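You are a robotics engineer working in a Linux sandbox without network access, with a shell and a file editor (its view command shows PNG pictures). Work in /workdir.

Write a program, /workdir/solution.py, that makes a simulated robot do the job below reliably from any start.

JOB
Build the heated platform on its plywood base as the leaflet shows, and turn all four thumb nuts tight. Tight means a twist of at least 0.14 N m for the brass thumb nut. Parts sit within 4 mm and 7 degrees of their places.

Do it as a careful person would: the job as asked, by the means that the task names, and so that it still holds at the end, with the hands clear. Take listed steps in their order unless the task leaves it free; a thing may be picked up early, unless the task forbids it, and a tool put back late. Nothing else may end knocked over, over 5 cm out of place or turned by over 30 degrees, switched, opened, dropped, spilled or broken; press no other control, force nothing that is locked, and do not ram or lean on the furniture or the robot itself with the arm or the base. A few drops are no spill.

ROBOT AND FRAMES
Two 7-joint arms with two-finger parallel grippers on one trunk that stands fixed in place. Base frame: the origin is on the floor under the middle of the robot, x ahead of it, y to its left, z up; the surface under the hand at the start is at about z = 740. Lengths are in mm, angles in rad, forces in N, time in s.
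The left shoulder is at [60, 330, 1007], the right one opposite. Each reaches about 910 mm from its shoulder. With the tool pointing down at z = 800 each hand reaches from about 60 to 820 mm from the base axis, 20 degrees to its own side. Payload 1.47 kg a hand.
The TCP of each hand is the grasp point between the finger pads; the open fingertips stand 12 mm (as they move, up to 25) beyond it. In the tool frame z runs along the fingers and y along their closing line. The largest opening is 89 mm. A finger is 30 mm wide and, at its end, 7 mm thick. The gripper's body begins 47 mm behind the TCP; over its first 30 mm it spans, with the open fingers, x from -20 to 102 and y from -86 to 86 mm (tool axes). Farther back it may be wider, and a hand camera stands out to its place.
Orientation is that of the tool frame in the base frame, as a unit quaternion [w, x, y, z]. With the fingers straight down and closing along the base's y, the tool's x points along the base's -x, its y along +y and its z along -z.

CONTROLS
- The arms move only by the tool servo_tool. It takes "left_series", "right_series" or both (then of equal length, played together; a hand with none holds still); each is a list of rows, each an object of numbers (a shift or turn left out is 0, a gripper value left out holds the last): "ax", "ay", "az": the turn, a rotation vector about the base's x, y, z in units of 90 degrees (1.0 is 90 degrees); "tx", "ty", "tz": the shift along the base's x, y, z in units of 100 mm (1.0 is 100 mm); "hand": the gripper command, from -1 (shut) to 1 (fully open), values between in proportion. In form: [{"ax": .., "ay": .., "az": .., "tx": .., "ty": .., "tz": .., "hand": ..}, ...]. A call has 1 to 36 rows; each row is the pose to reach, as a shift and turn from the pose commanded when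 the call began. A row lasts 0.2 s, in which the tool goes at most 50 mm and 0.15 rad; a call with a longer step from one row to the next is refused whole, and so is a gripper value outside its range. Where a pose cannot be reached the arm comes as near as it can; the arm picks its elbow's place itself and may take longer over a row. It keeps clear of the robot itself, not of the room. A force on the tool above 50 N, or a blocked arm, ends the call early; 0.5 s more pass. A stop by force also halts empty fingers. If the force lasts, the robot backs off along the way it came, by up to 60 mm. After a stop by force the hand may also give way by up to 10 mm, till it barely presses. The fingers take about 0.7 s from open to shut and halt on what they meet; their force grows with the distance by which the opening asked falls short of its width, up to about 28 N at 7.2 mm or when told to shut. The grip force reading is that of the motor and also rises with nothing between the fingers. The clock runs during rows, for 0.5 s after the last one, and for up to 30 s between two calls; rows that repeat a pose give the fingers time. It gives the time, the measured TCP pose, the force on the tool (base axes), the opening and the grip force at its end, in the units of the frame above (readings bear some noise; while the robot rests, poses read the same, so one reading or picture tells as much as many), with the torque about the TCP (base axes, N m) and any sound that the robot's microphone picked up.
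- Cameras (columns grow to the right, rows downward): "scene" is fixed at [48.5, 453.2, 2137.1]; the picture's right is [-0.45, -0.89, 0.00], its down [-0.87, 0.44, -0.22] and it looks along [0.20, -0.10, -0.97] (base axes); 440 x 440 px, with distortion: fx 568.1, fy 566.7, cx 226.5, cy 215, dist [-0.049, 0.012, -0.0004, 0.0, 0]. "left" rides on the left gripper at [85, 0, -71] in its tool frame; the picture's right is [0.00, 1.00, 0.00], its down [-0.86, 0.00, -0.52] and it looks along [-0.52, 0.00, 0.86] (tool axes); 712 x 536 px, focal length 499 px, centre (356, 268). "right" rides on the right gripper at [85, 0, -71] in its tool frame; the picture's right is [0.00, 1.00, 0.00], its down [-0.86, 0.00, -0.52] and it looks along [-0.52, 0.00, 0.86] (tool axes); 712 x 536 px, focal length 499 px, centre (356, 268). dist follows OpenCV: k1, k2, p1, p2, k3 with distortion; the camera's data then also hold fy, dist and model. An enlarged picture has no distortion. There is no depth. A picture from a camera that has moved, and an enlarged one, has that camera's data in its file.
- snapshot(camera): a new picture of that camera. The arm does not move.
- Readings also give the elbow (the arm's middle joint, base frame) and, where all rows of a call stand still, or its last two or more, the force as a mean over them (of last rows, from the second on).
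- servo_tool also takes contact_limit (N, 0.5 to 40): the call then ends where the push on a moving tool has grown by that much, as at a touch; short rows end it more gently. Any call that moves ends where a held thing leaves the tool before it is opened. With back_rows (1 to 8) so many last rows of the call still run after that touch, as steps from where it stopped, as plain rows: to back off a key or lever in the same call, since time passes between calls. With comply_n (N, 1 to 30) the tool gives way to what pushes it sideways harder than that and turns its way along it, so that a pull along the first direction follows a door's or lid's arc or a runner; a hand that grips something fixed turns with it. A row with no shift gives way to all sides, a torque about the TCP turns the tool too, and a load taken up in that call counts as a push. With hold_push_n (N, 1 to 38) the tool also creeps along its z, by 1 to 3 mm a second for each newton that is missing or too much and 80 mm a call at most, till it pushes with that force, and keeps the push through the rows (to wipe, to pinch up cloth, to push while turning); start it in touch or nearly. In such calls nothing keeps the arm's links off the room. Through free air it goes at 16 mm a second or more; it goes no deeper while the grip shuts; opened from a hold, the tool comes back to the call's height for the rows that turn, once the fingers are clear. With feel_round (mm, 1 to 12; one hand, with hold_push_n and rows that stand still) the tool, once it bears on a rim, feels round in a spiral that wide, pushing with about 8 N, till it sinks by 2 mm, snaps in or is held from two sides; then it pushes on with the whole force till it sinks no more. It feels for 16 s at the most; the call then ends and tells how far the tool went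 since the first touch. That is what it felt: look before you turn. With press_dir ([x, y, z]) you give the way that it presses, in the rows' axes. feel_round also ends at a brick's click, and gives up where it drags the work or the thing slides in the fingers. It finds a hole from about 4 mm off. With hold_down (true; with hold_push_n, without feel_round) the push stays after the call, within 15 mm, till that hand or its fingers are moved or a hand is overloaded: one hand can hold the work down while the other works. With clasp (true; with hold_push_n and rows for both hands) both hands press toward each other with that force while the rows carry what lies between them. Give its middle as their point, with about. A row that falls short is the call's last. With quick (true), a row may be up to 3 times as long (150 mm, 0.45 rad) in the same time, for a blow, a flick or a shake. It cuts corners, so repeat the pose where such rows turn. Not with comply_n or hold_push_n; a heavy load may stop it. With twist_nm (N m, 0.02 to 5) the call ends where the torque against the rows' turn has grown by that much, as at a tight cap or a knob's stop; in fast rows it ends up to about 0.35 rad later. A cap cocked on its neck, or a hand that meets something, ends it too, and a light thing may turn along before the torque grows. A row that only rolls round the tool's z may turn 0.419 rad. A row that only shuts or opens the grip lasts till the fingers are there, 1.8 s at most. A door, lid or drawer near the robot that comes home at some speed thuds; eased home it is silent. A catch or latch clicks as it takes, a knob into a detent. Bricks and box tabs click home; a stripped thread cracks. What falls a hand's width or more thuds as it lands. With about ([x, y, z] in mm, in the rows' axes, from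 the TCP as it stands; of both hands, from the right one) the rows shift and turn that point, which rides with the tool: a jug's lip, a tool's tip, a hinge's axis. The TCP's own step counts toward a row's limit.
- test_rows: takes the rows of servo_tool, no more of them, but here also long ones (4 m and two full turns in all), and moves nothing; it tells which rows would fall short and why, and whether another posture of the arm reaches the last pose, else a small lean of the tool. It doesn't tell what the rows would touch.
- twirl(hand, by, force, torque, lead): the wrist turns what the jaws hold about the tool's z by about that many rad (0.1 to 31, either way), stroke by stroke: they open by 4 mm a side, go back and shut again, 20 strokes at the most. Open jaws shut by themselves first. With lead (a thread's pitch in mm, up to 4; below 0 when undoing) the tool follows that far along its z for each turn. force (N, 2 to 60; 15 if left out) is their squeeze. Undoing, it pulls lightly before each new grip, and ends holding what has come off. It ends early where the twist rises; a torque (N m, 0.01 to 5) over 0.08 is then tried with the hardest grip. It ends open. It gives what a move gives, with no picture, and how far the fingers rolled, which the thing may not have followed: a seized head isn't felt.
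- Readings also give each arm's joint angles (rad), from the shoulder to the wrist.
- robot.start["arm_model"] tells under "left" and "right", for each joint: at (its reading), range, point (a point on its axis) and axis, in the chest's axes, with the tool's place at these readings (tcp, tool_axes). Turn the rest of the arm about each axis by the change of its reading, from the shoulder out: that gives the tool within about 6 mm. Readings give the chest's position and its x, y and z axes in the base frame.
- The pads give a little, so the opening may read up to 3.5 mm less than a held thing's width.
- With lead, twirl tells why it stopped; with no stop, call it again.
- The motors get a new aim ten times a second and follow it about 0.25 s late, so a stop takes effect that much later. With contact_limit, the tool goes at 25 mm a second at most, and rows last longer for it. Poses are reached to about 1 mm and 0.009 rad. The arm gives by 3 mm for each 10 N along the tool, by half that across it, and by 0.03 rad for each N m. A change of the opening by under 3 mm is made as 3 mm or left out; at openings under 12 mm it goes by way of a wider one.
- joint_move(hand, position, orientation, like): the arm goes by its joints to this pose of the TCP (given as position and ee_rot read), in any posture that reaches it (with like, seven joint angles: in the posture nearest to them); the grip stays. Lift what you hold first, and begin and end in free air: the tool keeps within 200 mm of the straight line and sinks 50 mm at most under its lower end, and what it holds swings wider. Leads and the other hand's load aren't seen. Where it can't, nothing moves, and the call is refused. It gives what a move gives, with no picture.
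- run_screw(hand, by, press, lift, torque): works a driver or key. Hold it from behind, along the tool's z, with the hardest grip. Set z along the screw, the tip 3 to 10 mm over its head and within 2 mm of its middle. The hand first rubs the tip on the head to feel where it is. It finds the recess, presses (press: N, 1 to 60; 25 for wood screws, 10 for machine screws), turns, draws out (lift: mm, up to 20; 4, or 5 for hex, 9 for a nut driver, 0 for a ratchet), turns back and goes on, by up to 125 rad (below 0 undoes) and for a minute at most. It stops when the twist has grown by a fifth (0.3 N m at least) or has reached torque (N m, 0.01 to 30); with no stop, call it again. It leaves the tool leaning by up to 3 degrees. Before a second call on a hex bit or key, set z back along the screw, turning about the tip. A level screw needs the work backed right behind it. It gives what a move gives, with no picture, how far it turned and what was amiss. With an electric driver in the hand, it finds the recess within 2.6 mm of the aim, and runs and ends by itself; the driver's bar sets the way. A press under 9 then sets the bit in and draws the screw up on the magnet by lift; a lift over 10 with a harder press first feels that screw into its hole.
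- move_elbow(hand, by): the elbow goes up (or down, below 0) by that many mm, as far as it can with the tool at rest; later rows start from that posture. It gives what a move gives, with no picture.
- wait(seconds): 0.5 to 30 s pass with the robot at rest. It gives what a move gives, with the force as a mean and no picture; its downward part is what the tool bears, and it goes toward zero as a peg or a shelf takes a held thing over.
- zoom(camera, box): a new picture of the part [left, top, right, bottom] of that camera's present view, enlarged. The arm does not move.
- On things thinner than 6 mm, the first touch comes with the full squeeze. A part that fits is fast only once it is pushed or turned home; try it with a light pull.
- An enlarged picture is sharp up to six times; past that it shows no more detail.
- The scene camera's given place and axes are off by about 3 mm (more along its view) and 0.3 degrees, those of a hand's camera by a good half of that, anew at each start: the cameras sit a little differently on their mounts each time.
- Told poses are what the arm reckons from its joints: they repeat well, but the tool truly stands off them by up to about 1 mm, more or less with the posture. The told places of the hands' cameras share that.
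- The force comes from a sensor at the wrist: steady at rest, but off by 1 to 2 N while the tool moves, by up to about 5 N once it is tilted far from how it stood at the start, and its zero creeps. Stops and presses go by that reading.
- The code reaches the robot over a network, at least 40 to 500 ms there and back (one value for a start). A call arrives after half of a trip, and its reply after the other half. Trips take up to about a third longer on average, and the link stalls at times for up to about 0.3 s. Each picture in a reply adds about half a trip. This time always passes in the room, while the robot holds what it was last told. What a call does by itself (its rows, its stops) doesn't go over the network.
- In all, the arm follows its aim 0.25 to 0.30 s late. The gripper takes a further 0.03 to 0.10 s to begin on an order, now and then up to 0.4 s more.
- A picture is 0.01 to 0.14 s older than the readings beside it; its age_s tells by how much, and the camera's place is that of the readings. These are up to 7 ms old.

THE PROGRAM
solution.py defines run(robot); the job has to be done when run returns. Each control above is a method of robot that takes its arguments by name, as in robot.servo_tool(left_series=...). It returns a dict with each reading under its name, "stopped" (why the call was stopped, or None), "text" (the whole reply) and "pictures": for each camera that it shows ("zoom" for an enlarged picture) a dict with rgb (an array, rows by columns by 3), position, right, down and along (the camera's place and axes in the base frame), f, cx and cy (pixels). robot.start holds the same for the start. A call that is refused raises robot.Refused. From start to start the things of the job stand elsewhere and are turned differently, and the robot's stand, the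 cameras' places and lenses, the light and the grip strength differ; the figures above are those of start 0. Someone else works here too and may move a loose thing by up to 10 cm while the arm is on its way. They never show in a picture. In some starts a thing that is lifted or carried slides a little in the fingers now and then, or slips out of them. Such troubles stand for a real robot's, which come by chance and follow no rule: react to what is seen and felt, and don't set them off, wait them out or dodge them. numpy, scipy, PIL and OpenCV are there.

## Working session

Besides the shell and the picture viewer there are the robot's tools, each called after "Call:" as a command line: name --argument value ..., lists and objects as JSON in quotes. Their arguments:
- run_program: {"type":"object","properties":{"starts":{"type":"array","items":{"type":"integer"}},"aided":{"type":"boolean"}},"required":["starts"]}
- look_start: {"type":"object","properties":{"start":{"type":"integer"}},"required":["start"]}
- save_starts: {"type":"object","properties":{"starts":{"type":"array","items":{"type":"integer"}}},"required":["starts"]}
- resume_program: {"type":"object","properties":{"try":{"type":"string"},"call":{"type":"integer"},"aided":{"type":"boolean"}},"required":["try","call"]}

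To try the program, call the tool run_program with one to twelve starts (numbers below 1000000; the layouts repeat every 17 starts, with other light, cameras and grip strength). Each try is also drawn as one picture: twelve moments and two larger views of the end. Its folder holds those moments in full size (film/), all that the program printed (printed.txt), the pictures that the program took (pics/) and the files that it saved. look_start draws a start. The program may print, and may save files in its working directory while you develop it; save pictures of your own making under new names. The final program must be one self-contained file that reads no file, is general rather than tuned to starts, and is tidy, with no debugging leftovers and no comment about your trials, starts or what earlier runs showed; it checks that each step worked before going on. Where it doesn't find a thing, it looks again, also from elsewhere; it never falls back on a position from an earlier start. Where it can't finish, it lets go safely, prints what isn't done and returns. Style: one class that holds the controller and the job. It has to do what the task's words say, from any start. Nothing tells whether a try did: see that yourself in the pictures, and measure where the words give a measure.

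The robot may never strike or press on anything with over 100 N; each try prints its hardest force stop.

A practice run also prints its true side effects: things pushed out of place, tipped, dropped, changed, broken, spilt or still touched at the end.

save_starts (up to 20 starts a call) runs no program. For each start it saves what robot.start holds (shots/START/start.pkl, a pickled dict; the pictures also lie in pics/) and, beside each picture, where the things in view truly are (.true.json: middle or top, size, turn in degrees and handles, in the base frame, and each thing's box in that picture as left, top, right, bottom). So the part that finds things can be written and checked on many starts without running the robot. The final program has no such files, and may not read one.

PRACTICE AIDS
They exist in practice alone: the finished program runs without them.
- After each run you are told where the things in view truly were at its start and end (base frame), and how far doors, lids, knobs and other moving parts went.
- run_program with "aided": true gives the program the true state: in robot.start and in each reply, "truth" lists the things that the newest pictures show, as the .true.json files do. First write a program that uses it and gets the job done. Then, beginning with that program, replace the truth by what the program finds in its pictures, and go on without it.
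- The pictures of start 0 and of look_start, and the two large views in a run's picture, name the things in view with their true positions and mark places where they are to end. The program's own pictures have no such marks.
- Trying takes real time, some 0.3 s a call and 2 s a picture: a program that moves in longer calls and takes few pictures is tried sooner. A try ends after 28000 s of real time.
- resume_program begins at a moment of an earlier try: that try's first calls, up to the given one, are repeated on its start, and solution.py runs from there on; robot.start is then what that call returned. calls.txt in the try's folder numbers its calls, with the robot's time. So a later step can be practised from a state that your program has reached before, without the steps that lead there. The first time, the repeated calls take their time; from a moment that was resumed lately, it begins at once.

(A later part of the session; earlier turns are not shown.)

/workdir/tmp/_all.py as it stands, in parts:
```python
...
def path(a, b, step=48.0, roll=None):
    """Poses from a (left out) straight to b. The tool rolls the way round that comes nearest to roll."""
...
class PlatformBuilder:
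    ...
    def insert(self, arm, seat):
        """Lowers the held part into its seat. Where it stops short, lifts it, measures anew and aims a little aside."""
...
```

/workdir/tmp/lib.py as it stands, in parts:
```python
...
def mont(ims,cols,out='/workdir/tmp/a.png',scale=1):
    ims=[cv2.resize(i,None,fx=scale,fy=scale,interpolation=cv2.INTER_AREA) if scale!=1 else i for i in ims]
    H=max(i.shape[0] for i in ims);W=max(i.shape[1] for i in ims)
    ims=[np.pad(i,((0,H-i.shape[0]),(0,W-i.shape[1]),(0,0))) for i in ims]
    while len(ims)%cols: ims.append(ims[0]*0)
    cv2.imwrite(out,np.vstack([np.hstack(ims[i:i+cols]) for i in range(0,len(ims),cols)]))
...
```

```bash
cd /workdir; cat src/i_hands.py src/z_job.py; cat tmp/devbase.py tmp/efull.py tmp/equick.py tmp/ed.py mk lg
```

```text
    # ------------------------------------------------------------------------------------------------------ handling

    def pick(self, thing, grasp):
        """Takes a part. Gives False, with the hand still empty, if a close look calls for another grasp."""
        arm, before = grasp.arm, thing.pose
        self.travel(arm, grasp.pose @ grasp.tool @ pose(-STANDOFF * Z), grasp.openings[0])
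        self.inspect(arm, thing)
        shift, turn = gap(before, thing.pose)
        if shift > 4 or turn > 0.2:
            return False
        tool, empty = thing.pose @ inv(before) @ grasp.pose @ grasp.tool, self.reading(arm, "force")[2]
        self.reach_in(arm, tool)
        miss = (inv(self.tool(arm)) @ tool)[:3, 3]
        self.grip(arm, 0)
        if not max(2, grasp.width - 4.5) < self.opening(arm) < grasp.width + 1.5:
            self.grip(arm, grasp.openings[0])
            self.back_off(arm)
            raise RuntimeError("the fingers did not close on it")
        slide = self.way_out(thing, tool, grasp.width)
        arm.held = thing
        arm.hold = arm.first_hold = pose(miss * [1, 0, 1]) @ inv(grasp.tool)
        if slide is not None:
            self.move(arm, shifted(arm.aim, slide + 0.3 * Z), step=5, contact_limit=10)
        low = arm.aim
        if self.move(arm, shifted(low, 8 * Z), step=5, contact_limit=15) or self.reading(arm, "force")[2] < empty - 3:
            self.move(arm, low, step=2.4, contact_limit=10)
            self.release(arm, grasp.openings[0])
            raise RuntimeError("it is caught on something")
        return True

    def reach_in(self, arm, tool):
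        if self.move(arm, tool @ pose(-0.8 * STANDOFF * Z), tool, step=5, contact_limit=7):
            self.back_off(arm)
            raise RuntimeError("the fingers met something on the way in")

    def back_off(self, arm):
        self.move(arm, arm.aim @ pose(-STANDOFF * Z), step=14)

    def close_look(self, arm, kind, where):
        corners = kind.middle + (extent_of(kind.shape) - kind.middle) * (1 + 8 / kind.radius)
        return self.look(arm, apply(where, corners))

    def inspect(self, arm, thing):
        """Measures a part that is not held from close by, and how it lies. Forgets it if it isn't there."""
        kind, others = thing.kind, self.solids_near(thing.pose[:3, 3], thing.kind.radius + 60, thing)
        view = self.close_look(arm, kind, thing.pose)
        where, share = max(fit([view], kind.shape, thing.pose, LYING, 2, others),
                           settle([view], kind, kind.shape, thing.pose, 4, others), key=lambda f: f[1])
        if share < 0.85 or quarter_turns(kind, where):
            patch = cover(view, [(kind.shape, where)])
            readings = readings_of(view, patch, kind, ways_to_rest(kind, False), self.level_at, others)
            found = [settle([view], kind, kind.shape, r.pose, r.reach, others) for r in readings]
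            found = [(p, s - 0.04) for p, s in found if self.overlap(apply(p, kind.points[::2]), thing) < 2.5]
            where, share = max([(where, share), *found], key=lambda f: f[1])
        if share < 0.75:
            where, share = max((where, share + 0.05), settle_leaning([view], kind, where, others), key=lambda f: f[1])
        if share < 0.5 or not right_colour(view, kind, where, others):
            self.ghosts += [(kind, thing.pose)] * int(thing.score < 0.8)
            self.forget(thing, thing.pose[:3, 3])
            raise RuntimeError("it is not where it was")
        thing.pose = where

    def measure_hold(self, arm, views):
        """Finds how the held part sits in the fingers; it may have slid or turned between them."""
        kind, tool = arm.held.kind, views[0].tool
        guesses = turns_within(tool @ arm.hold, 0.4, max(1 / kind.radius, 0.025), apply(inv(arm.hold), 16 * Z), tool[:3, 1])
        shifts = lattice(spaced(-9, 9, 0.75), [0], spaced(-9, 9, 0.75)) @ tool[:3, :3].T
        guesses = [tool @ arm.hold] + [where for _, where in search(views[-1], kind.shape, guesses, shifts, 0.75, ())[:2]]
        fits = [fit(views, kind.shape, guess, (3, 0.3, 3, 0.006, 0.1, 0.006), axes=tool) for guess in guesses]
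        where, share = max((fits[0][0], fits[0][1] + 0.04), *fits[1:], key=lambda f: f[1])
        if share < 0.4:
            raise RuntimeError("it does not sit in the fingers as it should")
        first = tool @ arm.first_hold
        near, near_share = fit(views, kind.shape, where, (0.5, 0.3, 0.5, 0.006, 0.02, 0.006), axes=tool, mean=first)
        if gap(near, first)[0] < 1.4 and gap(near, first)[1] < 0.04 and near_share > 0.75 * share:
            arm.hold = inv(tool) @ near
        else:
            arm.hold = arm.first_hold = inv(tool) @ where

    def measure(self, arm, with_base):
        """Measures the held part and, in the same pictures, the base. Gives the part's pose."""
        kind = arm.held.kind
        views = [self.look(arm)] if with_base or kind.radius > 45 else []
        if kind.radius <= 45:
            views.append(self.close_look(arm, kind, self.tool(arm) @ arm.hold))
        self.check_load(arm)
        self.measure_hold(arm, views)
        where = views[0].tool @ arm.hold
        if with_base:
            self.measure_base(views[:1], [(kind.shape, where, 0.7)])
        return where

    def line_up(self, arm, goal, entry, on_base):
        """Brings the held part just above a goal, given on the base or the table. Gives the tool's pose at the goal."""
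        for _ in range(3):
            where = self.measure(arm, on_base)
            tool = aligned(arm.held.kind, where, self.base @ goal if on_base else goal) @ inv(arm.hold)
            hover = shifted(tool, Z * (entry + 5))
            shift, turn = gap(arm.aim, hover)
            if turn > 0.5:
                raise RuntimeError("it has turned too far in the fingers")
            if self.move(arm, shifted(hover, Z * max(0, (arm.aim - hover)[2, 3])), hover, step=5, contact_limit=8):
                raise RuntimeError("it met something on the way down")
            self.trim_aim(arm)
            if shift < 20 and turn < 0.08:
                break
        return tool

    def lower(self, arm, tool, force):
        """Goes gently down to just past a pose, or to a touch. Gives how far above that pose the tool stands."""
        self.move(arm, shifted(tool, -1.5 * Z), step=2.4, contact_limit=force)
        return (self.tool(arm) - tool)[2, 3]

    def release(self, arm, opening):
        thing, arm.held = arm.held, None
        thing.pose = self.tool(arm) @ arm.hold
        self.grip(arm, opening)
        self.back_off(arm)

    def set_down(self, grasp):
        arm = grasp.arm
        self.lower(arm, self.line_up(arm, grasp.goal, 0, False), 3)
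        thing = arm.held
        self.release(arm, grasp.openings[1])
        self.inspect(arm, thing)

    def fits(self, kind, where, seat):
        """Whether all of a part lies close to where it belongs."""
        goal = aligned(kind, where, self.base @ seat)
        miss = apply(where, kind.points) - apply(goal, kind.points)
        return max(norm(miss[:, :2], 1).max(), np.abs(miss[:, 2]).max()) < 3.3 and gap(where, goal)[1] < 0.11

    def review(self, arm, thing, seat):
        """Measures a part that should be in or near a seat."""
        kind, goal = thing.kind, aligned(thing.kind, thing.pose, self.base @ seat)
        others = self.solids_near(goal[:3, 3], kind.radius + 60, thing)
        where, share = fit([self.close_look(arm, kind, goal)], kind.shape, goal, (0.5, 0.5, 1.5, 0.03, 0.03, 0.03), 3, others)
        if share > 0.65:
            thing.pose = where
        else:
            self.inspect(arm, thing)

    def insert(self, arm, seat):
        """Lowers the held part into its seat. Where it stops short, lifts it, measures anew and aims a little aside."""
        kind = arm.held.kind
        for aside in (0, 0, X, -X, Y, -Y):
            tool = self.line_up(arm, shifted(seat, 0.8 * aside), kind.entry, True)
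            if self.lower(arm, tool, 4) < min(3.3, kind.entry / 2) and self.fits(kind, self.measure(arm, True), seat):
                return
            self.move(arm, shifted(arm.aim, Z * (kind.entry + 7 - (arm.aim - tool)[2, 3])), step=5, contact_limit=12)
            self.trim_aim(arm)
        raise RuntimeError("it does not go in")

    def twirl(self, arm, by):
        """Turns the nut between the fingers by an angle or to a stop. Gives the angle, and whether the twist rose."""
        angle, stopped = 0.0, None
        while not stopped and angle < abs(by) - 1:
            reply = self.call("twirl", hand=arm.side, by=float(np.sign(by) * min(abs(by) - angle, 31)), torque=TWIST,
                              lead=float(np.sign(by) * PITCH))
            angle, stopped = angle + max(abs(reply["fingers rolled"]), 1), reply["stopped"]
            self.take_aim(arm)
        return angle, "rose to the torque" in (stopped or "")

    def tighten(self, nut):
        """Turns a nut that stands on its stud down till it is tight. One that jams on the way is undone again."""
        arm = min(self.arms, key=lambda a: gap(a.aim, nut.pose)[0])
        upright = turned(arm.aim, swing(arm.aim[:3, 2], -Z))[:3, :3]
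        self.travel(arm, pose(nut.pose[:3, 3] + (NUT_DEPTH + STANDOFF) * Z, upright), 32)
        self.measure_base([self.look(arm)])
        self.review(arm, nut, inv(self.base) @ nut.pose)
        x, y, rise = (inv(self.base @ nut.seat) @ nut.pose)[:3, 3]
        if np.hypot(x, y) > 5:
            nut.seat = None
            raise RuntimeError("it has come off its stud")
        self.reach_in(arm, pose(nut.pose[:3, 3] + NUT_DEPTH * Z, upright))
        angle, tight = self.twirl(arm, 55)
        sunk = min(angle * PITCH / (2 * PI), rise)
        jammed = tight and min(rise, THREAD) - sunk > 2
        if jammed:
            self.twirl(arm, -angle - 2)
            self.grip(arm, 32)
        elif tight:
            nut.pose = shifted(nut.pose, -sunk * Z)
        self.back_off(arm)
        if jammed or not tight:
            raise RuntimeError("it jammed on the thread" if jammed else "it did not get tight")

    def let_go(self, arm):
        """Sets down whatever the hand still holds, on a free spot and by touch."""
        thing = arm.held
        self.move(arm, self.raised(arm, arm.aim), step=5, contact_limit=25)
        for spot, _ in self.free_spots(thing, arm):
            points = apply(arm.aim @ arm.hold, thing.kind.points)
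            low = min(points[:, 2].min(), apply(arm.aim, self.bulk(arm)[:8])[:, 2].min())
            tool = shifted(arm.aim, spot - [*points.mean(0)[:2], low])
            if working_posture(arm.chain, tool) is not None:
                self.travel(arm, shifted(tool, 25 * Z))
                self.lower(arm, shifted(tool, -8 * Z), 3)
                break
        self.release(arm, min(self.opening(arm) + 12, FULL_OPENING))
        self.forget(thing, thing.pose[:3, 3])

    # ------------------------------------------------------------------------------------------------------ the steps

    def choose(self, kind, seat):
        """A loose part and a grasp for it, and whether that leads straight to the seat."""
        things = sorted(self.loose(kind), key=lambda t: (t.failures, gap(t.pose, self.base @ seat)[0]))
        for goal, thing in itertools.product((seat, None), things):
            grasp = (goal is None or quarter_turns(kind, thing.pose) == 0) and self.plan(thing, goal)
            if grasp:
                return thing, grasp, goal is not None
        self.forget(things[0], things[0].pose[:3, 3])
        raise RuntimeError("no grasp is in reach")

    def advance(self, kind, seat):
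        """Takes one part into the seat, or one move nearer to it. A nut goes as far as the start of its thread."""
        if self.last_seen is not None or not self.loose(kind):
            self.hunt(kind)
        goal = shifted(seat, THREAD * (kind is NUT) * Z)
        thing, grasp, direct = self.choose(kind, goal)
        arm = grasp.arm
        try:
            if not self.pick(thing, grasp):
                return
            self.travel(arm, self.raised(arm, grasp.goal @ grasp.tool))
            if not direct:
                return self.set_down(grasp)
            self.insert(arm, goal)
            self.release(arm, grasp.openings[1])
            self.review(arm, thing, goal)
            if not self.fits(kind, thing.pose, goal):
                raise RuntimeError("it did not stay in its seat")
            thing.seat = seat
        except (RuntimeError, self.robot.Refused):
            thing.failures += 1
            arm.failed.append(grasp.joints)
            raise

    def install(self, kind, seat):
        """Works at one seat till it is filled. Gives whether that came about."""
        for _ in range(16):
            try:
                for arm in self.arms:
                    if arm.held:
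                        self.let_go(arm)
                part = next((thing for thing in self.things if thing.seat is seat), None)
                if part is None:
                    self.advance(kind, seat)
                    continue
                if kind is NUT:
                    self.tighten(part)
                return True
            except (RuntimeError, self.robot.Refused) as trouble:
                print(f"{kind.name}: {trouble}")
        return False

    def withdraw(self):
        """Sets down anything that is still held, and takes both hands out of the way."""
        for arm in self.arms:
            try:
                if arm.held:
                    self.let_go(arm)
                if self.leaflet is not None:
                    self.park(arm)
            except (RuntimeError, self.robot.Refused) as trouble:
                print(f"withdrawing: {trouble}")

    def build(self):
        steps = [(kind, pose(seat)) for kind, seats in STEPS for seat in seats]
        try:
            self.survey()
            while steps and self.install(*steps[0]):
                steps.pop(0)
        except (RuntimeError, self.robot.Refused) as trouble:
            print(f"survey: {trouble}")
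        self.withdraw()
        print("Not fitted: " + ", ".join(kind.name for kind, _ in steps) if steps else "The platform is built.")


def run(robot):
    PlatformBuilder(robot).build()


import pickle, time, os, traceback, base64, zlib
np.set_printoptions(precision=2, suppress=True, linewidth=200)
FINGER = {0: [186.6, 710.2, 1004.6, 390.3, 30.7, 1064.0], 1: [329.7, 488.7, 1029.3, 385.2, 70.7, 1053.4], 2: [406.4, 495.5, 1086.9, 390.9, 27.1, 1049.6], 3: [405.0, 482.4, 1043.5, 496.7, 22.1, 1043.9], 4: [186.5, 710.3, 1097.0, 461.7, 30.3, 1014.0], 5: [359.0, 531.2, 1096.0, 454.9, 85.6, 1003.8], 6: [419.4, 484.6, 1035.3, 455.5, 81.3, 1027.5], 7: [186.6, 710.1, 988.1, 387.5, 52.1, 1077.4], 8: [401.1, 500.7, 1095.9, 456.9, 76.6, 1028.3], 9: [353.6, 473.7, 1096.1, 390.8, 25.1, 1096.4], 10: [397.5, 532.3, 1086.8, 387.9, 54.6, 1092.1], 11: [358.4, 532.1, 1096.0, 390.3, 35.2, 1091.9], 12: [412.4, 472.6, 1095.8, 462.2, 14.5, 1004.6], 13: [359.5, 400.0, 1084.2, 460.6, 41.1, 1026.6], 14: [397.6, 502.3, 1054.5, 461.9, 27.5, 1082.7], 15: [347.5, 539.4, 1022.2, 459.5, 56.5, 1033.5], 16: [378.9, 508.9, 1070.5, 458.3, 64.3, 1015.5]}
KINDS = dict(S=SPACER, W=WALL, B=BLOCK, M=MOTOR, H=HEATER, C=BAR, N=NUT, G=GEARED, I=IDLER)
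def kidx(k): return [i for i, x in enumerate(BIG_FIRST) if x is k][0]
def fp(p): return f"{p[:3, 3]} r{np.degrees(Rotation.from_matrix(p[:3, :3]).as_rotvec())}"
def dp(a, b): return f"d{(b - a)[:3, 3]} r{np.degrees(turn_between(a, b))}"
_fit = fit
FITS = []
def fit(views, shape, *a, **k):
    r = _fit(views, shape, *a, **k); FITS.append((shape, r[1])); return r
class Dev(PlatformBuilder):
    tries = 4
    def __init__(s, robot, state=None):
        s.n = 0; s.t0 = time.time(); s.f = open('log.txt', 'w'); s.views = []; s.truth = None; s.depth = 0
        super().__init__(robot)
        s.layout = min(FINGER, key=lambda k: norm(np.array(FINGER[k]) - np.r_[robot.start['left_position'], robot.start['right_position']]))
        if state: s.load(state)
    def log(s, *a, out=False):
        t = f"[{s.n} {s.readings['time_s']:.0f}s] " + ' '.join(map(str, a)); s.f.write(t + '\n'); s.f.flush()
        if out: print(t)
    def call(s, control, **k):
        t = s.readings['time_s']
        try: r = super().call(control, **k)
        except s.robot.Refused as e:
            s.log('   REFUSED', control, e, out=True); raise
        s.n += 1
        if r.get('truth'): s.truth = r['truth']
        if control in ('snapshot', 'zoom'): return r
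        side = k.get('hand') or ('left' if 'left_series' in k else 'right')
        rows = k.get(side + '_series')
        o = {a: b for a, b in k.items() if not a.endswith('series') and a != 'hand'}
        d = f"{len(rows)}r {np.array([rows[-1].get(a, 0) * 100 for a in ('tx', 'ty', 'tz')])} h{rows[-1].get('hand', 9):.2f}" if rows else control
        s.log('    ', side[0], d, o or '', f"{r['time_s'] - t:.1f}s ->", np.array(r[side + '_position']), 'F', np.array(r[side + '_force']), 'T', np.array(r[side + '_wrist_torque']), 'o', r[side + '_opening'], r[side + '_finger_force'], (r['stopped'] or '')[:60])
        extra = [l for l in r['text'].split('\n') if l and not l.startswith(('left_', 'right_', 'chest', 'time_s', 'truth'))]
        if any('reach' in l or 'short' in l for l in extra): s.log('       SHORT', r[side + '_joint angles'], ' | '.join(extra)[:400], out=True)
        elif control != 'servo_tool' or 'hold_push_n' in k or any('sound' in l or 'hear' in l for l in extra): s.log('       TEXT', ' | '.join(extra)[:600])
        return r
    def look(s, arm, points=None):
        v = super().look(arm, points); v.n = s.n; s.views.append(v); s.views = s.views[-4:]
        os.makedirs('v', exist_ok=True)
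        cv2.imwrite(f'v/{s.n}.png', v.rgb[..., ::-1])
        pickle.dump(dict(camera=v.camera, f=v.f, centre=v.centre, tool=v.tool, opening=s.opening(arm), side=arm.side, state=s.state()), open(f'v/{s.n}.pkl', 'wb'))
        return v
    def draw(s, since, items):
        for v in s.views:
            if v.n > since:
                im = v.rgb[..., ::-1].copy()
                for sh, T in items:
                    for p in edges_in(v, sh, T, [(a, b, 0) for a, b in items if a is not sh])[1]: cv2.circle(im, (int(p[0] * 8), int(p[1] * 8)), 7, (0, 255, 0), -1, cv2.LINE_AA, 3)
                cv2.imwrite(f'v/{v.n}.jpg', im)
    def state(s):
        ti = lambda t: None if t is None else next((i for i, x in enumerate(s.things) if x is t), None)
        return dict(n=s.n, layout=getattr(s, 'layout', 0), mat=s.mat, base=s.base, leaflet=s.leaflet, last_seen=s.last_seen, things=[{**vars(t), 'kind': kidx(t.kind)} for t in s.things],
                    stands=[([i for i, k in enumerate(BIG_FIRST) if k.stand is sh][0], T) for sh, T in s.stands], ghosts=[(kidx(k), T) for k, T in s.ghosts],
                    arms=[{**{k: v for k, v in vars(a).items() if k not in ('chain', 'held')}, 'chain': vars(a.chain), 'held': ti(a.held)} for a in s.arms])
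    def load(s, d):
        s.n, s.layout, s.mat, s.base, s.leaflet, s.last_seen = (d[k] for k in ('n', 'layout', 'mat', 'base', 'leaflet', 'last_seen'))
        s.things = [Record(**{**t, 'kind': BIG_FIRST[t['kind']]}) for t in d['things']]
        s.stands = [(BIG_FIRST[i].stand, T) for i, T in d['stands']]; s.ghosts = [(BIG_FIRST[i], T) for i, T in d['ghosts']]
        for a, e in zip(s.arms, d['arms']):
            vars(a).update({**e, 'chain': Record(**e['chain']), 'held': None if e['held'] is None else s.things[e['held']]})
    def save(s):
        os.makedirs('st', exist_ok=True); pickle.dump(s.state(), open(f'st/{s.n}.pkl', 'wb')); s.log('STATE saved')
    def true_of(s, kind, where):
        if not s.truth: return ''
        ts = s.truth['things'] if isinstance(s.truth, dict) else s.truth
        c = apply(where, kind.middle); ts = [t for t in ts if 'centre' in t]
        t = min(ts, key=lambda t: norm(np.array(t['centre']) - c), default=None)
        return f"truth {t['name']} {np.array(t['centre']) - c} yaw {t.get('yaw')} tilt {t.get('tilt')}" if t and norm(np.array(t['centre']) - c) < 15 else 'no truth'
    def inspect(s, arm, thing):
        n, b = s.n, thing.pose; FITS.clear()
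        try: super().inspect(arm, thing)
        finally:
            s.draw(n, [(thing.kind.shape, thing.pose)]); s.log('  inspect', thing.kind.name, fp(thing.pose), dp(b, thing.pose), np.array([f[1] for f in FITS]), s.true_of(thing.kind, thing.pose))
    def measure(s, arm, with_base):
        n, h, b, kind = s.n, arm.hold, s.base, arm.held.kind; FITS.clear()
        try: return super().measure(arm, with_base)
        finally:
            w = s.views[-1].tool @ arm.hold
            s.draw(n, [(kind.shape, w)] + [(BASE, s.base)] * with_base); s.log('  measure hold', dp(h, arm.hold), 'base', dp(b, s.base), np.array([f[1] for f in FITS]), 'in base', fp(inv(s.base) @ w), s.true_of(kind, w))
    def choose(s, kind, seat):
        t = time.process_time(); thing, g, direct = r = super().choose(kind, seat)
        s.log(' choose', kind.name, thing.pose[:3, 3], 'direct' if direct else 'RELAY', g.arm.side, f'cost {g.cost:.1f} w {g.width} open {g.openings} tool', fp(g.tool), 'tilts', [round(np.degrees(np.arccos(min(1, -(p @ g.tool)[2, 2])))) for p in (g.pose, g.goal)], f'{time.process_time() - t:.1f}cpu')
        return r
    def fits(s, kind, where, seat):
        r = super().fits(kind, where, seat); s.log('  fits', r, dp(aligned(kind, where, s.base @ seat), where)); return r
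    def lower(s, arm, tool, force):
        r = super().lower(arm, tool, force); s.log('  lower left', round(r, 2), dp(tool, s.tool(arm))); return r
    def advance(s, kind, seat):
        s.left -= 1
        if s.left < 0: raise KeyboardInterrupt
        try: return super().advance(kind, seat)
        except RuntimeError as e: s.log('TROUBLE', kind.name, e, out=True); raise
    def install(s, kind, seat):
        s.left = s.tries; t = s.readings['time_s']
        try: r = super().install(kind, seat)
        except KeyboardInterrupt: r = False
        s.log('INSTALL', kind.name, seat[:3, 3], r, f"{s.readings['time_s'] - t:.0f}s real {time.time() - s.t0:.0f}", out=not r); s.save(); return r
    def survey(s):
        super().survey(); s.log('survey missing', [k.name for k in BIG_FIRST if s.missing(k)], 'base', fp(s.base), f'real {time.time() - s.t0:.0f}', out=True); s.save()
    def some(s, text):
        "text like S0 S1 W0 H0:-22"
        for w in text.split():
            kind = KINDS[w[0]]; seat = np.array([x for k, x in STEPS if k is kind][0][int(w[1])], float)
            if ':' in w: seat[2] += float(w.split(':')[1])
            s.install(kind, pose(seat))
    def review(s, arm, thing, seat):
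        n = s.n; FITS.clear(); super().review(arm, thing, seat)
        s.draw(n, [(thing.kind.shape, thing.pose)]); s.log('  review', np.array([f[1] for f in FITS]), 'in base', (inv(s.base) @ thing.pose)[:3, 3], s.true_of(thing.kind, thing.pose))
    def tighten(s, nut):
        if s.skip(nut): return
        try: super().tighten(nut)
        except RuntimeError as e: s.log('TROUBLE tighten', e, out=True); raise
    def skip(s, nut): return False
    def hunt(s, kind):
        m = [k.name for k in BIG_FIRST if s.missing(k)]; t = s.readings['time_s']; old = list(s.things)
        try: super().hunt(kind)
        finally:
            if m: s.log('HUNT', m, '->', [k.name for k in BIG_FIRST if s.missing(k)], [(x.kind.name, fp(x.pose), round(x.score, 2)) for x in s.things if all(x is not o for o in old)], f"{s.readings['time_s'] - t:.0f}s", out=True)

def run(robot):
    b = Dev(robot); b.tries = 6
    b.build()

def run(robot):
    b = Dev(robot); b.tries = 7
    b.skip = lambda nut: sum(t.kind is NUT and t.seat is not None for t in b.things) != 2
    b.build()
def sub(f,a,b,c=1):
    f='/workdir/src/'+f if '/' not in f else f
    s=open(f).read(); assert s.count(a)>=1,(f,a); assert c==0 or s.count(a)==1,(f,a,s.count(a)); open(f,'w').write(s.replace(a,b))
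def between(f,a,b,new):
    f='/workdir/src/'+f if '/' not in f else f
    s=open(f).read(); i=s.index(a); j=s.index(b,i) if b else len(s); open(f,'w').write(s[:i]+new+s[j:])
#!/bin/bash
cd /workdir; cat src/[a-y]_*.py > solution.py
if [ -n "$1" ]; then cat tmp/devbase.py "$1" >> solution.py; else cat src/z_*.py >> solution.py; fi
python3 -m py_compile solution.py && date
#!/bin/bash
# lg run from to [all]
awk -v a=$2 -v b=$3 '{n=substr($1,2)+0; if(n>=a&&n<=b)print}' runs/$1/log.txt | grep -v STATE | { if [ -z "$4" ]; then grep -v -E '^\[[0-9]+ [0-9]+s\]      [lr] [0-9]+r .*[0-9] $'; else cat; fi; } | sed -E 's/ h9.00//; s/ +/ /g; s/\[ /[/g; s/ \]/]/g; s/\(left hand\): //; s/the force on the tool changed.*//; s/left joints allow[^|]*\|//; s/truth [a-z ]+\[/tr[/; s/.contact_limit.: /cl/; s/ T \[[^]]*\]//' | cut -c1-${W:-230}
```

```bash
cd /workdir; cat tmp/lib.py; ls runs runs/014*; cat tmp/t14.py; cat tmp/t22.py
```

```text
import sys,pickle,glob,os
_src=''.join(open(f).read() for f in sorted(glob.glob('/workdir/src/[a-y]_*.py')))
open('/workdir/tmp/_all.py','w').write(_src)
sys.path.insert(0,'/workdir/tmp')
from _all import *
np.set_printoptions(precision=3,suppress=True,linewidth=170)
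def pic(f):
    d=pickle.load(open(f,'rb'))
    return list(d['pictures'].values())[0] if 'pictures' in d else d
def rect(v,T,xr,yr,ppm=4,grid=10):
    "rectify on plane z=0 of frame T; columns along x, rows along -y"
    xs=np.arange(xr[0],xr[1],1/ppm); ys=np.arange(yr[1],yr[0],-1/ppm)
    P=np.stack([*np.meshgrid(xs,ys),np.zeros((len(ys),len(xs)))],-1)
    im=cv2.remap(v.rgb,project(v,apply(T,P)).astype(np.float32),None,cv2.INTER_CUBIC)[...,::-1].copy()
    ov=im.copy()
    for x in np.arange(np.ceil(xr[0]/grid)*grid,xr[1],grid):
        u=int(round((x-xr[0])*ppm)); cv2.line(ov,(u,0),(u,9999),(0,255,0),1); cv2.putText(im,f'{x:g}',(u+1,10),0,0.35,(0,0,255),1);cv2.putText(ov,f'{x:g}',(u+1,10),0,0.35,(0,0,255),1)
    for y in np.arange(np.ceil(yr[0]/grid)*grid,yr[1],grid):
        u=int(round((yr[1]-y)*ppm)); cv2.line(ov,(0,u),(9999,u),(0,255,0),1); cv2.putText(im,f'{y:g}',(0,u-1),0,0.35,(0,0,255),1);cv2.putText(ov,f'{y:g}',(0,u-1),0,0.35,(0,0,255),1)
    return cv2.addWeighted(im,0.7,ov,0.3,0)
def draw(v,items,im=None,col=(0,255,0)):
    im=v.rgb[...,::-1].copy() if im is None else im
    for sh,T in items:
        _,px,_=edges_in(v,sh,T)
        for p in px: cv2.circle(im,(int(p[0]*8),int(p[1]*8)),8,col,-1,cv2.LINE_AA,3)
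    return im
def mont(ims,cols,out='/workdir/tmp/a.png',scale=1):
    ims=[cv2.resize(i,None,fx=scale,fy=scale,interpolation=cv2.INTER_AREA) if scale!=1 else i for i in ims]
    H=max(i.shape[0] for i in ims);W=max(i.shape[1] for i in ims)
    ims=[np.pad(i,((0,H-i.shape[0]),(0,W-i.shape[1]),(0,0))) for i in ims]
    while len(ims)%cols: ims.append(ims[0]*0)
    cv2.imwrite(out,np.vstack([np.hstack(ims[i:i+cols]) for i in range(0,len(ims),cols)]))
def bundle(make,par,groups,poses,fixed=(),reach=(2,1.2,0.7,0.4,0.3),pspread=(2,2,2,.006,.006,.006),dspread=2.0):
    """fit dims par (dict) of shape make(par) with one pose per group of views"""
    par=dict(par); par0=dict(par); keys=[k for k in par if k not in fixed]; poses=[p.copy() for p in poses]; p0=[p.copy() for p in poses]
    alle=all_edges
    for rc in reach:
      for rep in range(2):
        sh=make(par); shs=[]
        for k in keys:
            e=1e-4; s=make({**par,k:par[k]+e})
            if len(s.points)!=len(sh.points): e=-e; s=make({**par,k:par[k]+e})
            shs.append((s,e))
        A=[];b=[];w=[];wd=[];n=len(keys)+6*len(groups)
        for gi,g in enumerate(groups):
            T=poses[gi]
            for v in g:
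                eye=apply(inv(T),v.eye); P,tg=alle(sh,eye); m=~hides(sh,eye,P,-0.12); W=apply(T,P); m&=shows(v,W)
                if not m.any(): continue
                W=W[m]; px=project(v,W); al=unit(project(v,W+0.1*tg[m]@T[:3,:3].T)-px); nr=al[:,::-1]*[-1,1]
                sc=scale_at(v,W.mean(0)); width=max(rc*sc,2.5); off,cl,_=nearest_steps(v,px,nr,width)
                mv=np.stack([project(v,W+0.01*d)-px for d in np.eye(3)],-1)/0.01; sl=np.einsum('ni,nij->nj',nr,mv)
                J=np.zeros((len(W),n))
                for j,(s,e) in enumerate(shs):
                    Q=alle(s,eye)[0]
                    if len(Q)==len(P): J[:,j]=np.sum(sl*(apply(T,Q[m])-W),1)/e
                J[:,len(keys)+6*gi:len(keys)+6*gi+6]=np.c_[sl,np.cross(W-T[:3,3],sl)]
                A.append(J/sc);b.append(off/sc);w.append(cl/((0.6/sc)**2+0.05**2));wd.append(np.full(len(W),width/2.5/sc))
        A=np.vstack(A);b,w,wd=map(np.concatenate,(b,w,wd))
        pr=np.r_[np.full(len(keys),1/dspread**2),np.tile(1/np.square(pspread),len(groups))]
        pull=np.r_[[par0[k]-par[k] for k in keys],np.concatenate([np.r_[a[:3,3]-T[:3,3],turn_between(T,a)] for a,T in zip(p0,poses)])]*pr
        x=np.zeros(n)
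        for _ in range(4):
            r=w/(1+((b-A@x)/wd)**2)**2; H=A.T@(r[:,None]*A)+np.diag(pr); x=np.linalg.solve(H,A.T@(r*b)+pull)
        for j,k in enumerate(keys): par[k]+=x[j]
        for gi,T in enumerate(poses):
            c=x[len(keys)+6*gi:][:6]; poses[gi]=pose(T[:3,3]+c[:3],pose(turn=c[3:])[:3,:3]@T[:3,:3])
    sd=np.sqrt(np.diag(np.linalg.inv(H)))
    print(' '.join(f'{k}={par[k]:.2f}({sd[j]:.2f})' for j,k in enumerate(keys)), '| med res %.3f'%np.median(np.abs((b-A@x)[w>0])))
    return par,poses


def tview(p):
    v=view_of(p); v.tool=pose(p['tool'][:3,3],v.camera[:3,:3]@CAMERA[:3,:3].T); o=round(p['opening']*2)/2
    v.screens=[(fingers(o),v.tool,.4),(knuckles(o),v.tool,0)]; return seen_from(v,v.tool@CAMERA)
import time,json
offs=[(0,0),(100,-50),(0,-100),(100,100),(50,0),(150,0),(100,-100),(100,100),(100,-100),(100,50),(100,50),(200,50),(0,0),(200,-50),(150,50),(50,-50),(100,50)]
def survey(s):
    d=glob.glob(f'/workdir/runs/00[89]_start{s}')[0]; out=[]
    for ks in ((0,),(1,2,3)):
        own=[tview(pic(f'{d}/sv{k}.pkl')) for k in ks]; C=true_camera(own); out+=[seen_from(v,v.tool@C) for v in own]
    return out
def fresh(s,cls=PlatformBuilder):
    st=pickle.load(open(f'/workdir/shots/{s}/start.pkl','rb')); return cls(Record(start=st))
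def dump(b,f):
    K=BIG_FIRST.index if 0 else (lambda k:[i for i,x in enumerate(BIG_FIRST) if x is k][0])
    pickle.dump(dict(mat=b.mat,base=b.base,leaflet=b.leaflet,things=[(K(t.kind),t.pose,t.score) for t in b.things],stands=[([i for i,k in enumerate(BIG_FIRST) if k.stand is sh][0],T) for sh,T in b.stands]),open(f,'wb'))
def world(s):
    b=fresh(s); d=pickle.load(open(f'/workdir/tmp/world{s}.pkl','rb')); b.mat,b.base,b.leaflet=d['mat'],d['base'],d['leaflet']
    b.things=[Record(kind=BIG_FIRST[i],pose=T,score=sc,seat=None,failures=0) for i,T,sc in d['things']]; b.stands=[(BIG_FIRST[i].stand,T) for i,T in d['stands']]
    return b
def rv(run,n):
    d=pickle.load(open(f'/workdir/runs/{run}/v/{n}.pkl','rb')); rgb=cv2.imread(f'/workdir/runs/{run}/v/{n}.png')[...,::-1].copy(); o=round(d['opening']*2)/2
    v=Record(camera=d['camera'],eye=d['camera'][:3,3],f=d['f'],rgb=rgb,size=np.array(rgb.shape[1::-1]),centre=d['centre'],cache={},tool=d['tool'],side=d['side'],state=d['state'],opening=d['opening'])
    v.screens=[(fingers(o),v.tool,.4),(knuckles(o),v.tool,0)]; return v
def restore(d,s=None):
    b=fresh(d['layout'] if s is None else s)
    b.mat,b.base,b.leaflet,b.last_seen=(d[k] for k in ('mat','base','leaflet','last_seen'))
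    b.things=[Record(**{**t,'kind':BIG_FIRST[t['kind']]}) for t in d['things']]
    b.stands=[(BIG_FIRST[i].stand,T) for i,T in d['stands']]
    for a,e in zip(b.arms,d['arms']): vars(a).update({**e,'chain':Record(**e['chain']),'held':None if e['held'] is None else b.things[e['held']]})
    return b
def truth(s,name):
    return [t for f in sorted(glob.glob(f'/workdir/shots/{s}/pics/*.true.json')) for t in json.load(open(f))['things'] if name in t['name']]
def fp(p): return f"{p[:3, 3]} r{np.degrees(Rotation.from_matrix(p[:3, :3]).as_rotvec())}"
runs:
002_start1
003_start0
004_start0
005_start0
006_start0
006_start12
007_start12
008_start0
008_start1
008_start2
008_start3
008_start4
008_start5
009_start10
009_start11
009_start12
009_start13
009_start14
009_start15
009_start16
009_start6
009_start7
009_start8
009_start9
010_start0
010_start3
010_start4
010_start8
011_start12
011_start18
011_start22
011_start31
012_start31
013_start31
014_start28
014_start30
014_start33
014_start48

runs/014_start28:
calls.txt
film
film.png
log.txt
pics
printed.txt
solution.py
st
v

runs/014_start30:
calls.txt
film
film.png
log.txt
pics
printed.txt
solution.py
st
v

runs/014_start33:
calls.txt
film
film.png
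log.txt
pics
printed.txt
solution.py
st
v

runs/014_start48:
calls.txt
film
film.png
log.txt
pics
printed.txt
solution.py
st
v
from lib import *
for s in map(int,sys.argv[1:]):
    b=world(s); out=[]; t0=time.time(); worst=0
    for arm in b.arms:
        b.readings[arm.side+'_joint angles']=posture(arm.chain,arm.rest)
    for kind,seats in STEPS:
        for seat in seats:
            seat=pose(seat)
            for leg in range(5):
                if not b.loose(kind): out.append(kind.name[:3]+'?'); break
                t=time.time()
                try: thing,g,direct=b.choose(kind,seat)
                except RuntimeError as e: out.append('FAIL '+kind.name); break
                worst=max(worst,time.time()-t)
                tl=[np.degrees(np.arccos(min(1,-(p@g.tool)[2,2]))) for p in (g.pose,g.goal)]
                slide=b.way_out(thing,g.pose@g.tool,g.width)
                out.append(f"{kind.name.split()[0][:3]}{'' if direct else '>'}{g.arm.side[0].upper()}{g.cost:.1f}"+('' if max(tl)<3 else '(%.0f,%.0f)'%tuple(tl))+(f' tool{g.tool[:3,3].round()} at{g.pose[:3,3].round()} to{g.goal[:3,3].round()}' if g.cost>5 else '')+('!' if g.openings[1]-g.width<5 else '')+('' if slide is None else f' slide{slide.round()}'))
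                b.readings[g.arm.side+'_joint angles']=posture(g.arm.chain,g.goal@g.tool)
                thing.pose=g.goal
                if direct: thing.seat=seat; break
    print(s,'%.0fs %.1f'%(time.time()-t0,worst),' '.join(out))
import sys,re; sys.path.insert(0,'tmp')
from t18 import *
np.set_printoptions(precision=2)
H={};S={};B=[];T=[]
for run in sys.argv[1:]:
    for ses in sessions(run):
        if run=='011_start18' and ses[0][0]>398: continue
        g=None;prev=None
        for n,low in ses[:3]:
            vs=views_at(run,n); b=restore(vs[0].state,0); arm=[a for a in b.arms if a.held][0]; kind=arm.held.kind; tool=vs[0].tool
            if g is None: g=fh=h=arm.hold
            arm.hold,arm.first_hold=h,fh
            b.base=shifted(turned(b.base,Z*np.random.uniform(-.03,.03)),np.r_[np.random.uniform(-5,5,2),0])
            t=time.time(); b.measure_hold(arm,vs); w=tool@arm.hold; b.measure_base(vs[:1],[(kind.shape,w,.7)]); T.append(time.time()-t)
            if arm.first_hold is not fh: print(run,n,kind.name,'SLID',(arm.hold-fh)[:3,3],np.degrees(turn_between(fh,arm.hold)))
            h,fh=arm.hold,arm.first_hold; base=b.base
            H.setdefault(kind.name,[]).append(np.r_[(h-g)[:3,3],np.degrees(turn_between(g,h))])
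            if prev is not None: B.append(np.r_[(base-prev)[:3,3],np.degrees(turn_between(prev,base))])
            prev=base
            if low:
                seats=np.array([x for k,x in STEPS if k is kind][0],float)+[0,0,THREAD*(kind is NUT)]; p=(inv(base)@w)[:3,3]; d=p-seats[norm(seats-p,1).argmin()]
                if d[2]<9: S.setdefault(kind.name,[]).append(d)
print('base step rms',np.sqrt(np.mean(np.square(B),0)),'max',np.abs(B).max(0),'time',np.mean(T),np.max(T))
for k in H: print(f'{k:14}','hold mean',np.mean(H[k],0)[[0,2,4]],'max',np.abs(H[k]).max(0)[[0,2,4]],'| seat mean',np.mean(S[k],0),'max',np.abs(S[k]).max(0))
```

```bash
cd /workdir; grep -n -E "thumb nut" runs/014_start33/log.txt | cut -c1-260 | head -60
```

```text
312:[248 482s]  choose thumb nut [404.07 122.63 757.75] direct left cost 2.7 w 22 open [32.0, 28.0] tool [ 0.    0.   18.44] r[127.28 127.28   0.  ] tilts [0, 0] 1.4cpu
314:[250 486s]   inspect thumb nut [404.15 123.41 757.85] r[-0.01 -0.01 -0.  ] d[0.09 0.78 0.1 ] r[-0. -0. -0.] [0.83 0.81 0.81 0.39 0.39 0.44] no truth
329:[263 509s] INSTALL thumb nut [-46.   46.   41.6] True 28s real 1230
331:[263 509s]  choose thumb nut [491.47   9.68 757.75] direct left cost 2.7 w 22 open [32.0, 28.0] tool [ 0.    0.   18.44] r[127.28 127.28   0.  ] tilts [0, 0] 1.9cpu
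333:[265 515s]   inspect thumb nut [491.06   9.68 757.75] r[-0.02  0.01  0.  ] d[-0.41  0.   -0.  ] r[-0.01 -0.    0.  ] [0.85 0.82] truth brass thumb nut [-0.06  0.32 -0.25] yaw 148.0 tilt 0
358:[286 708s] INSTALL thumb nut [46.  46.  41.6] True 199s real 1919
360:[286 708s]  choose thumb nut [521.34 -58.92 748.04] direct left cost 6.0 w 22 open [28.0, 26.0] tool [ 0.    1.47 21.46] r[-110.4  -110.4   -29.58] tilts [30, 30] 3.1cpu
362:[288 714s]   inspect thumb nut [520.46 -59.59 750.59] r[30.96 -2.88 -0.64] d[-0.88 -0.67  2.56] r[30.97 -2.88 -0.64] [0.57 0.69 0.68 0.35 0.3  0.51 0.25 0.3  0.72 0.73 0.71 0.85] no truth
363:[288 714s]  choose thumb nut [520.46 -59.59 750.59] direct left cost 5.2 w 22 open [32.0, 28.0] tool [ 0.   -6.21 23.17] r[-119.27 -119.27  -15.7 ] tilts [19, 15] 2.3cpu
365:[290 721s]   inspect thumb nut [520.19 -60.55 750.62] r[30.88 -3.64 -3.39] d[-0.26 -0.96  0.02] r[ 0.    0.   -2.82] [0.71 0.74 0.39 0.44 0.42 0.3  0.15 0.08 0.61 0.66 0.64 0.74] no truth
385:[308 751s] INSTALL thumb nut [-46.  -46.   41.6] True 43s real 2006
387:[308 751s]  choose thumb nut [375.12 -76.38 747.99] direct left cost 2.8 w 22 open [32.0, 28.0] tool [ 0.   0.  18.4] r[127.28 127.28   0.  ] tilts [0, 0] 1.4cpu
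389:[310 758s]   inspect thumb nut [373.29 -76.65 744.88] r[-178.32   -0.     -1.71] d[-1.83 -0.27 -3.11] r[-178.32   -0.     -1.71] [0.47 0.66 0.65 0.7  0.56 0.5  0.74 0.67 0.72 0.57] no truth
390:[310 758s]  choose thumb nut [373.29 -76.65 744.88] RELAY left cost 27.6 w 22 open [32.0, 28.0] tool [  0.   -0.  -22.1] r[ -0.  -0. -90.] tilts [2, 0] 6.5cpu
392:[312 767s]   inspect thumb nut [373.13 -76.63 744.92] r[-178.32    0.08   -1.71] d[-0.15  0.03  0.04] r[-0.    0.   -0.06] [0.72 0.73 0.67 0.71 0.54 0.51 0.72 0.71 0.45 0.71] no truth
405:[324 788s]   inspect thumb nut [408.22   4.11 755.6 ] r[ -23.16 -178.49    0.26] d[ 0.25 -0.28  0.05] r[-0.   -0.    0.01] [0.71 0.65 0.67 0.65 0.47 0.51 0.68 0.66 0.7  0.56] no truth
406:[324 788s]  choose thumb nut [408.22   4.11 755.6 ] RELAY left cost 27.3 w 22 open [32.0, 28.0] tool [  0.    -0.   -21.38] r[ -0.  -0. -90.] tilts [0, 0] 5.1cpu
408:[326 797s]   inspect thumb nut [408.65   3.61 755.54] r[ -23.18 -178.48    0.26] d[ 0.43 -0.5  -0.05] r[ 0.    0.01 -0.02] [0.73 0.73 0.67 0.66 0.42 0.39 0.7  0.68 0.72 0.5 ] no truth
421:[338 816s]   inspect thumb nut [407.67  78.65 755.95] r[  46.31 -173.49   -3.48] d[-0.28  0.54  0.56] r[ 2.13  1.05 -0.01] [0.68 0.66 0.68 0.69 0.39 0.41 0.74 0.71 0.71 0.49] no truth
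422:[338 816s]  choose thumb nut [407.67  78.65 755.95] RELAY left cost 27.3 w 22 open [32.0, 28.0] tool [  0.    -0.   -21.38] r[ -0.  -0. -90.] tilts [2, 0] 7.0cpu
424:[340 827s]   inspect thumb nut [408.28  78.83 756.01] r[  46.24 -173.51   -3.48] d[0.62 0.18 0.07] r[ 0.   -0.   -0.05] [0.69 0.67 0.7  0.66 0.45 0.45 0.69 0.65 0.7  0.5 ] no truth
437:[352 846s]   inspect thumb nut [408.14   4.23 756.41] r[  69.34 -166.04   -0.13] d[ 0.22 -0.14  0.05] r[ 0.01  0.01 -0.  ] [0.69 0.65 0.65 0.64 0.35 0.35 0.72 0.74 0.71 0.54] no truth
438:[352 846s]  choose thumb nut [408.14   4.23 756.41] RELAY left cost 27.3 w 22 open [32.0, 28.0] tool [  0.    -0.   -21.38] r[ -0.  -0. -90.] tilts [0, 0] 5.4cpu
440:[354 855s]   inspect thumb nut [408.18   4.63 755.76] r[-178.7    -0.      2.48] d[ 0.04  0.39 -0.64] r[  2.58  -0.84 134.65] [0.64 0.64 0.61 0.68 0.47 0.33 0.68 0.67 0.7  0.48] no truth
441:[354 855s]  choose thumb nut [408.18   4.63 755.76] RELAY left cost 27.3 w 22 open [32.0, 28.0] tool [  0.    -0.   -21.38] r[ -0.  -0. -90.] tilts [2, 0] 5.1cpu
443:[356 863s]   inspect thumb nut [408.02   4.28 755.82] r[-178.71   -0.12    2.48] d[-0.16 -0.35  0.06] r[-0.   -0.    0.08] [0.72 0.73 0.65 0.65 0.32 0.39 0.67 0.66 0.66 0.49] no truth
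448:[360 871s] TROUBLE thumb nut it slipped out of the fingers
450:[362 875s] HUNT ['thumb nut'] -> [] [('thumb nut', '[413.68  -2.01 757.72] r[-0.    0.01  0.  ]', np.float64(0.94))] 4s
451:[362 875s]  choose thumb nut [413.68  -2.01 757.72] direct left cost 2.7 w 22 open [32.0, 28.0] tool [ 0.    0.   18.47] r[127.28 127.28   0.  ] tilts [0, 0] 1.2cpu
453:[364 880s]   inspect thumb nut [413.51  -0.3  756.68] r[ 0.74 -1.21  0.  ] d[-0.17  1.71 -1.04] r[ 0.74 -1.22  0.  ] [0.61 0.61 0.59 0.47 0.62 0.37 0.69 0.68 0.58 0.66] no truth
466:[378 902s]   inspect thumb nut [476.79 307.6  799.67] r[ 1.16  1.94 34.76] d[-0.22  0.6  -4.84] r[ 0.49  2.33 -0.05] [0.36 0.5  0.12 0.53 0.43 0.2  0.39 0.3  0.69 0.64 0.55 0.59] no truth
469:[378 902s] TROUBLE thumb nut it did not stay in its seat
470:[378 902s] INSTALL thumb nut [ 46.  -46.   41.6] False 151s real 2239
```

```bash
cd /workdir; python3 - <<'E'
import sys; sys.path.insert(0,'tmp')
from lib import *
ims=[]
for n in (250,265,310,324,364,288):
    ims.append(cv2.imread(f'runs/014_start33/v/{n}.png'))
mont(ims,3,scale=0.75)
E
```

```text
(no output)
```

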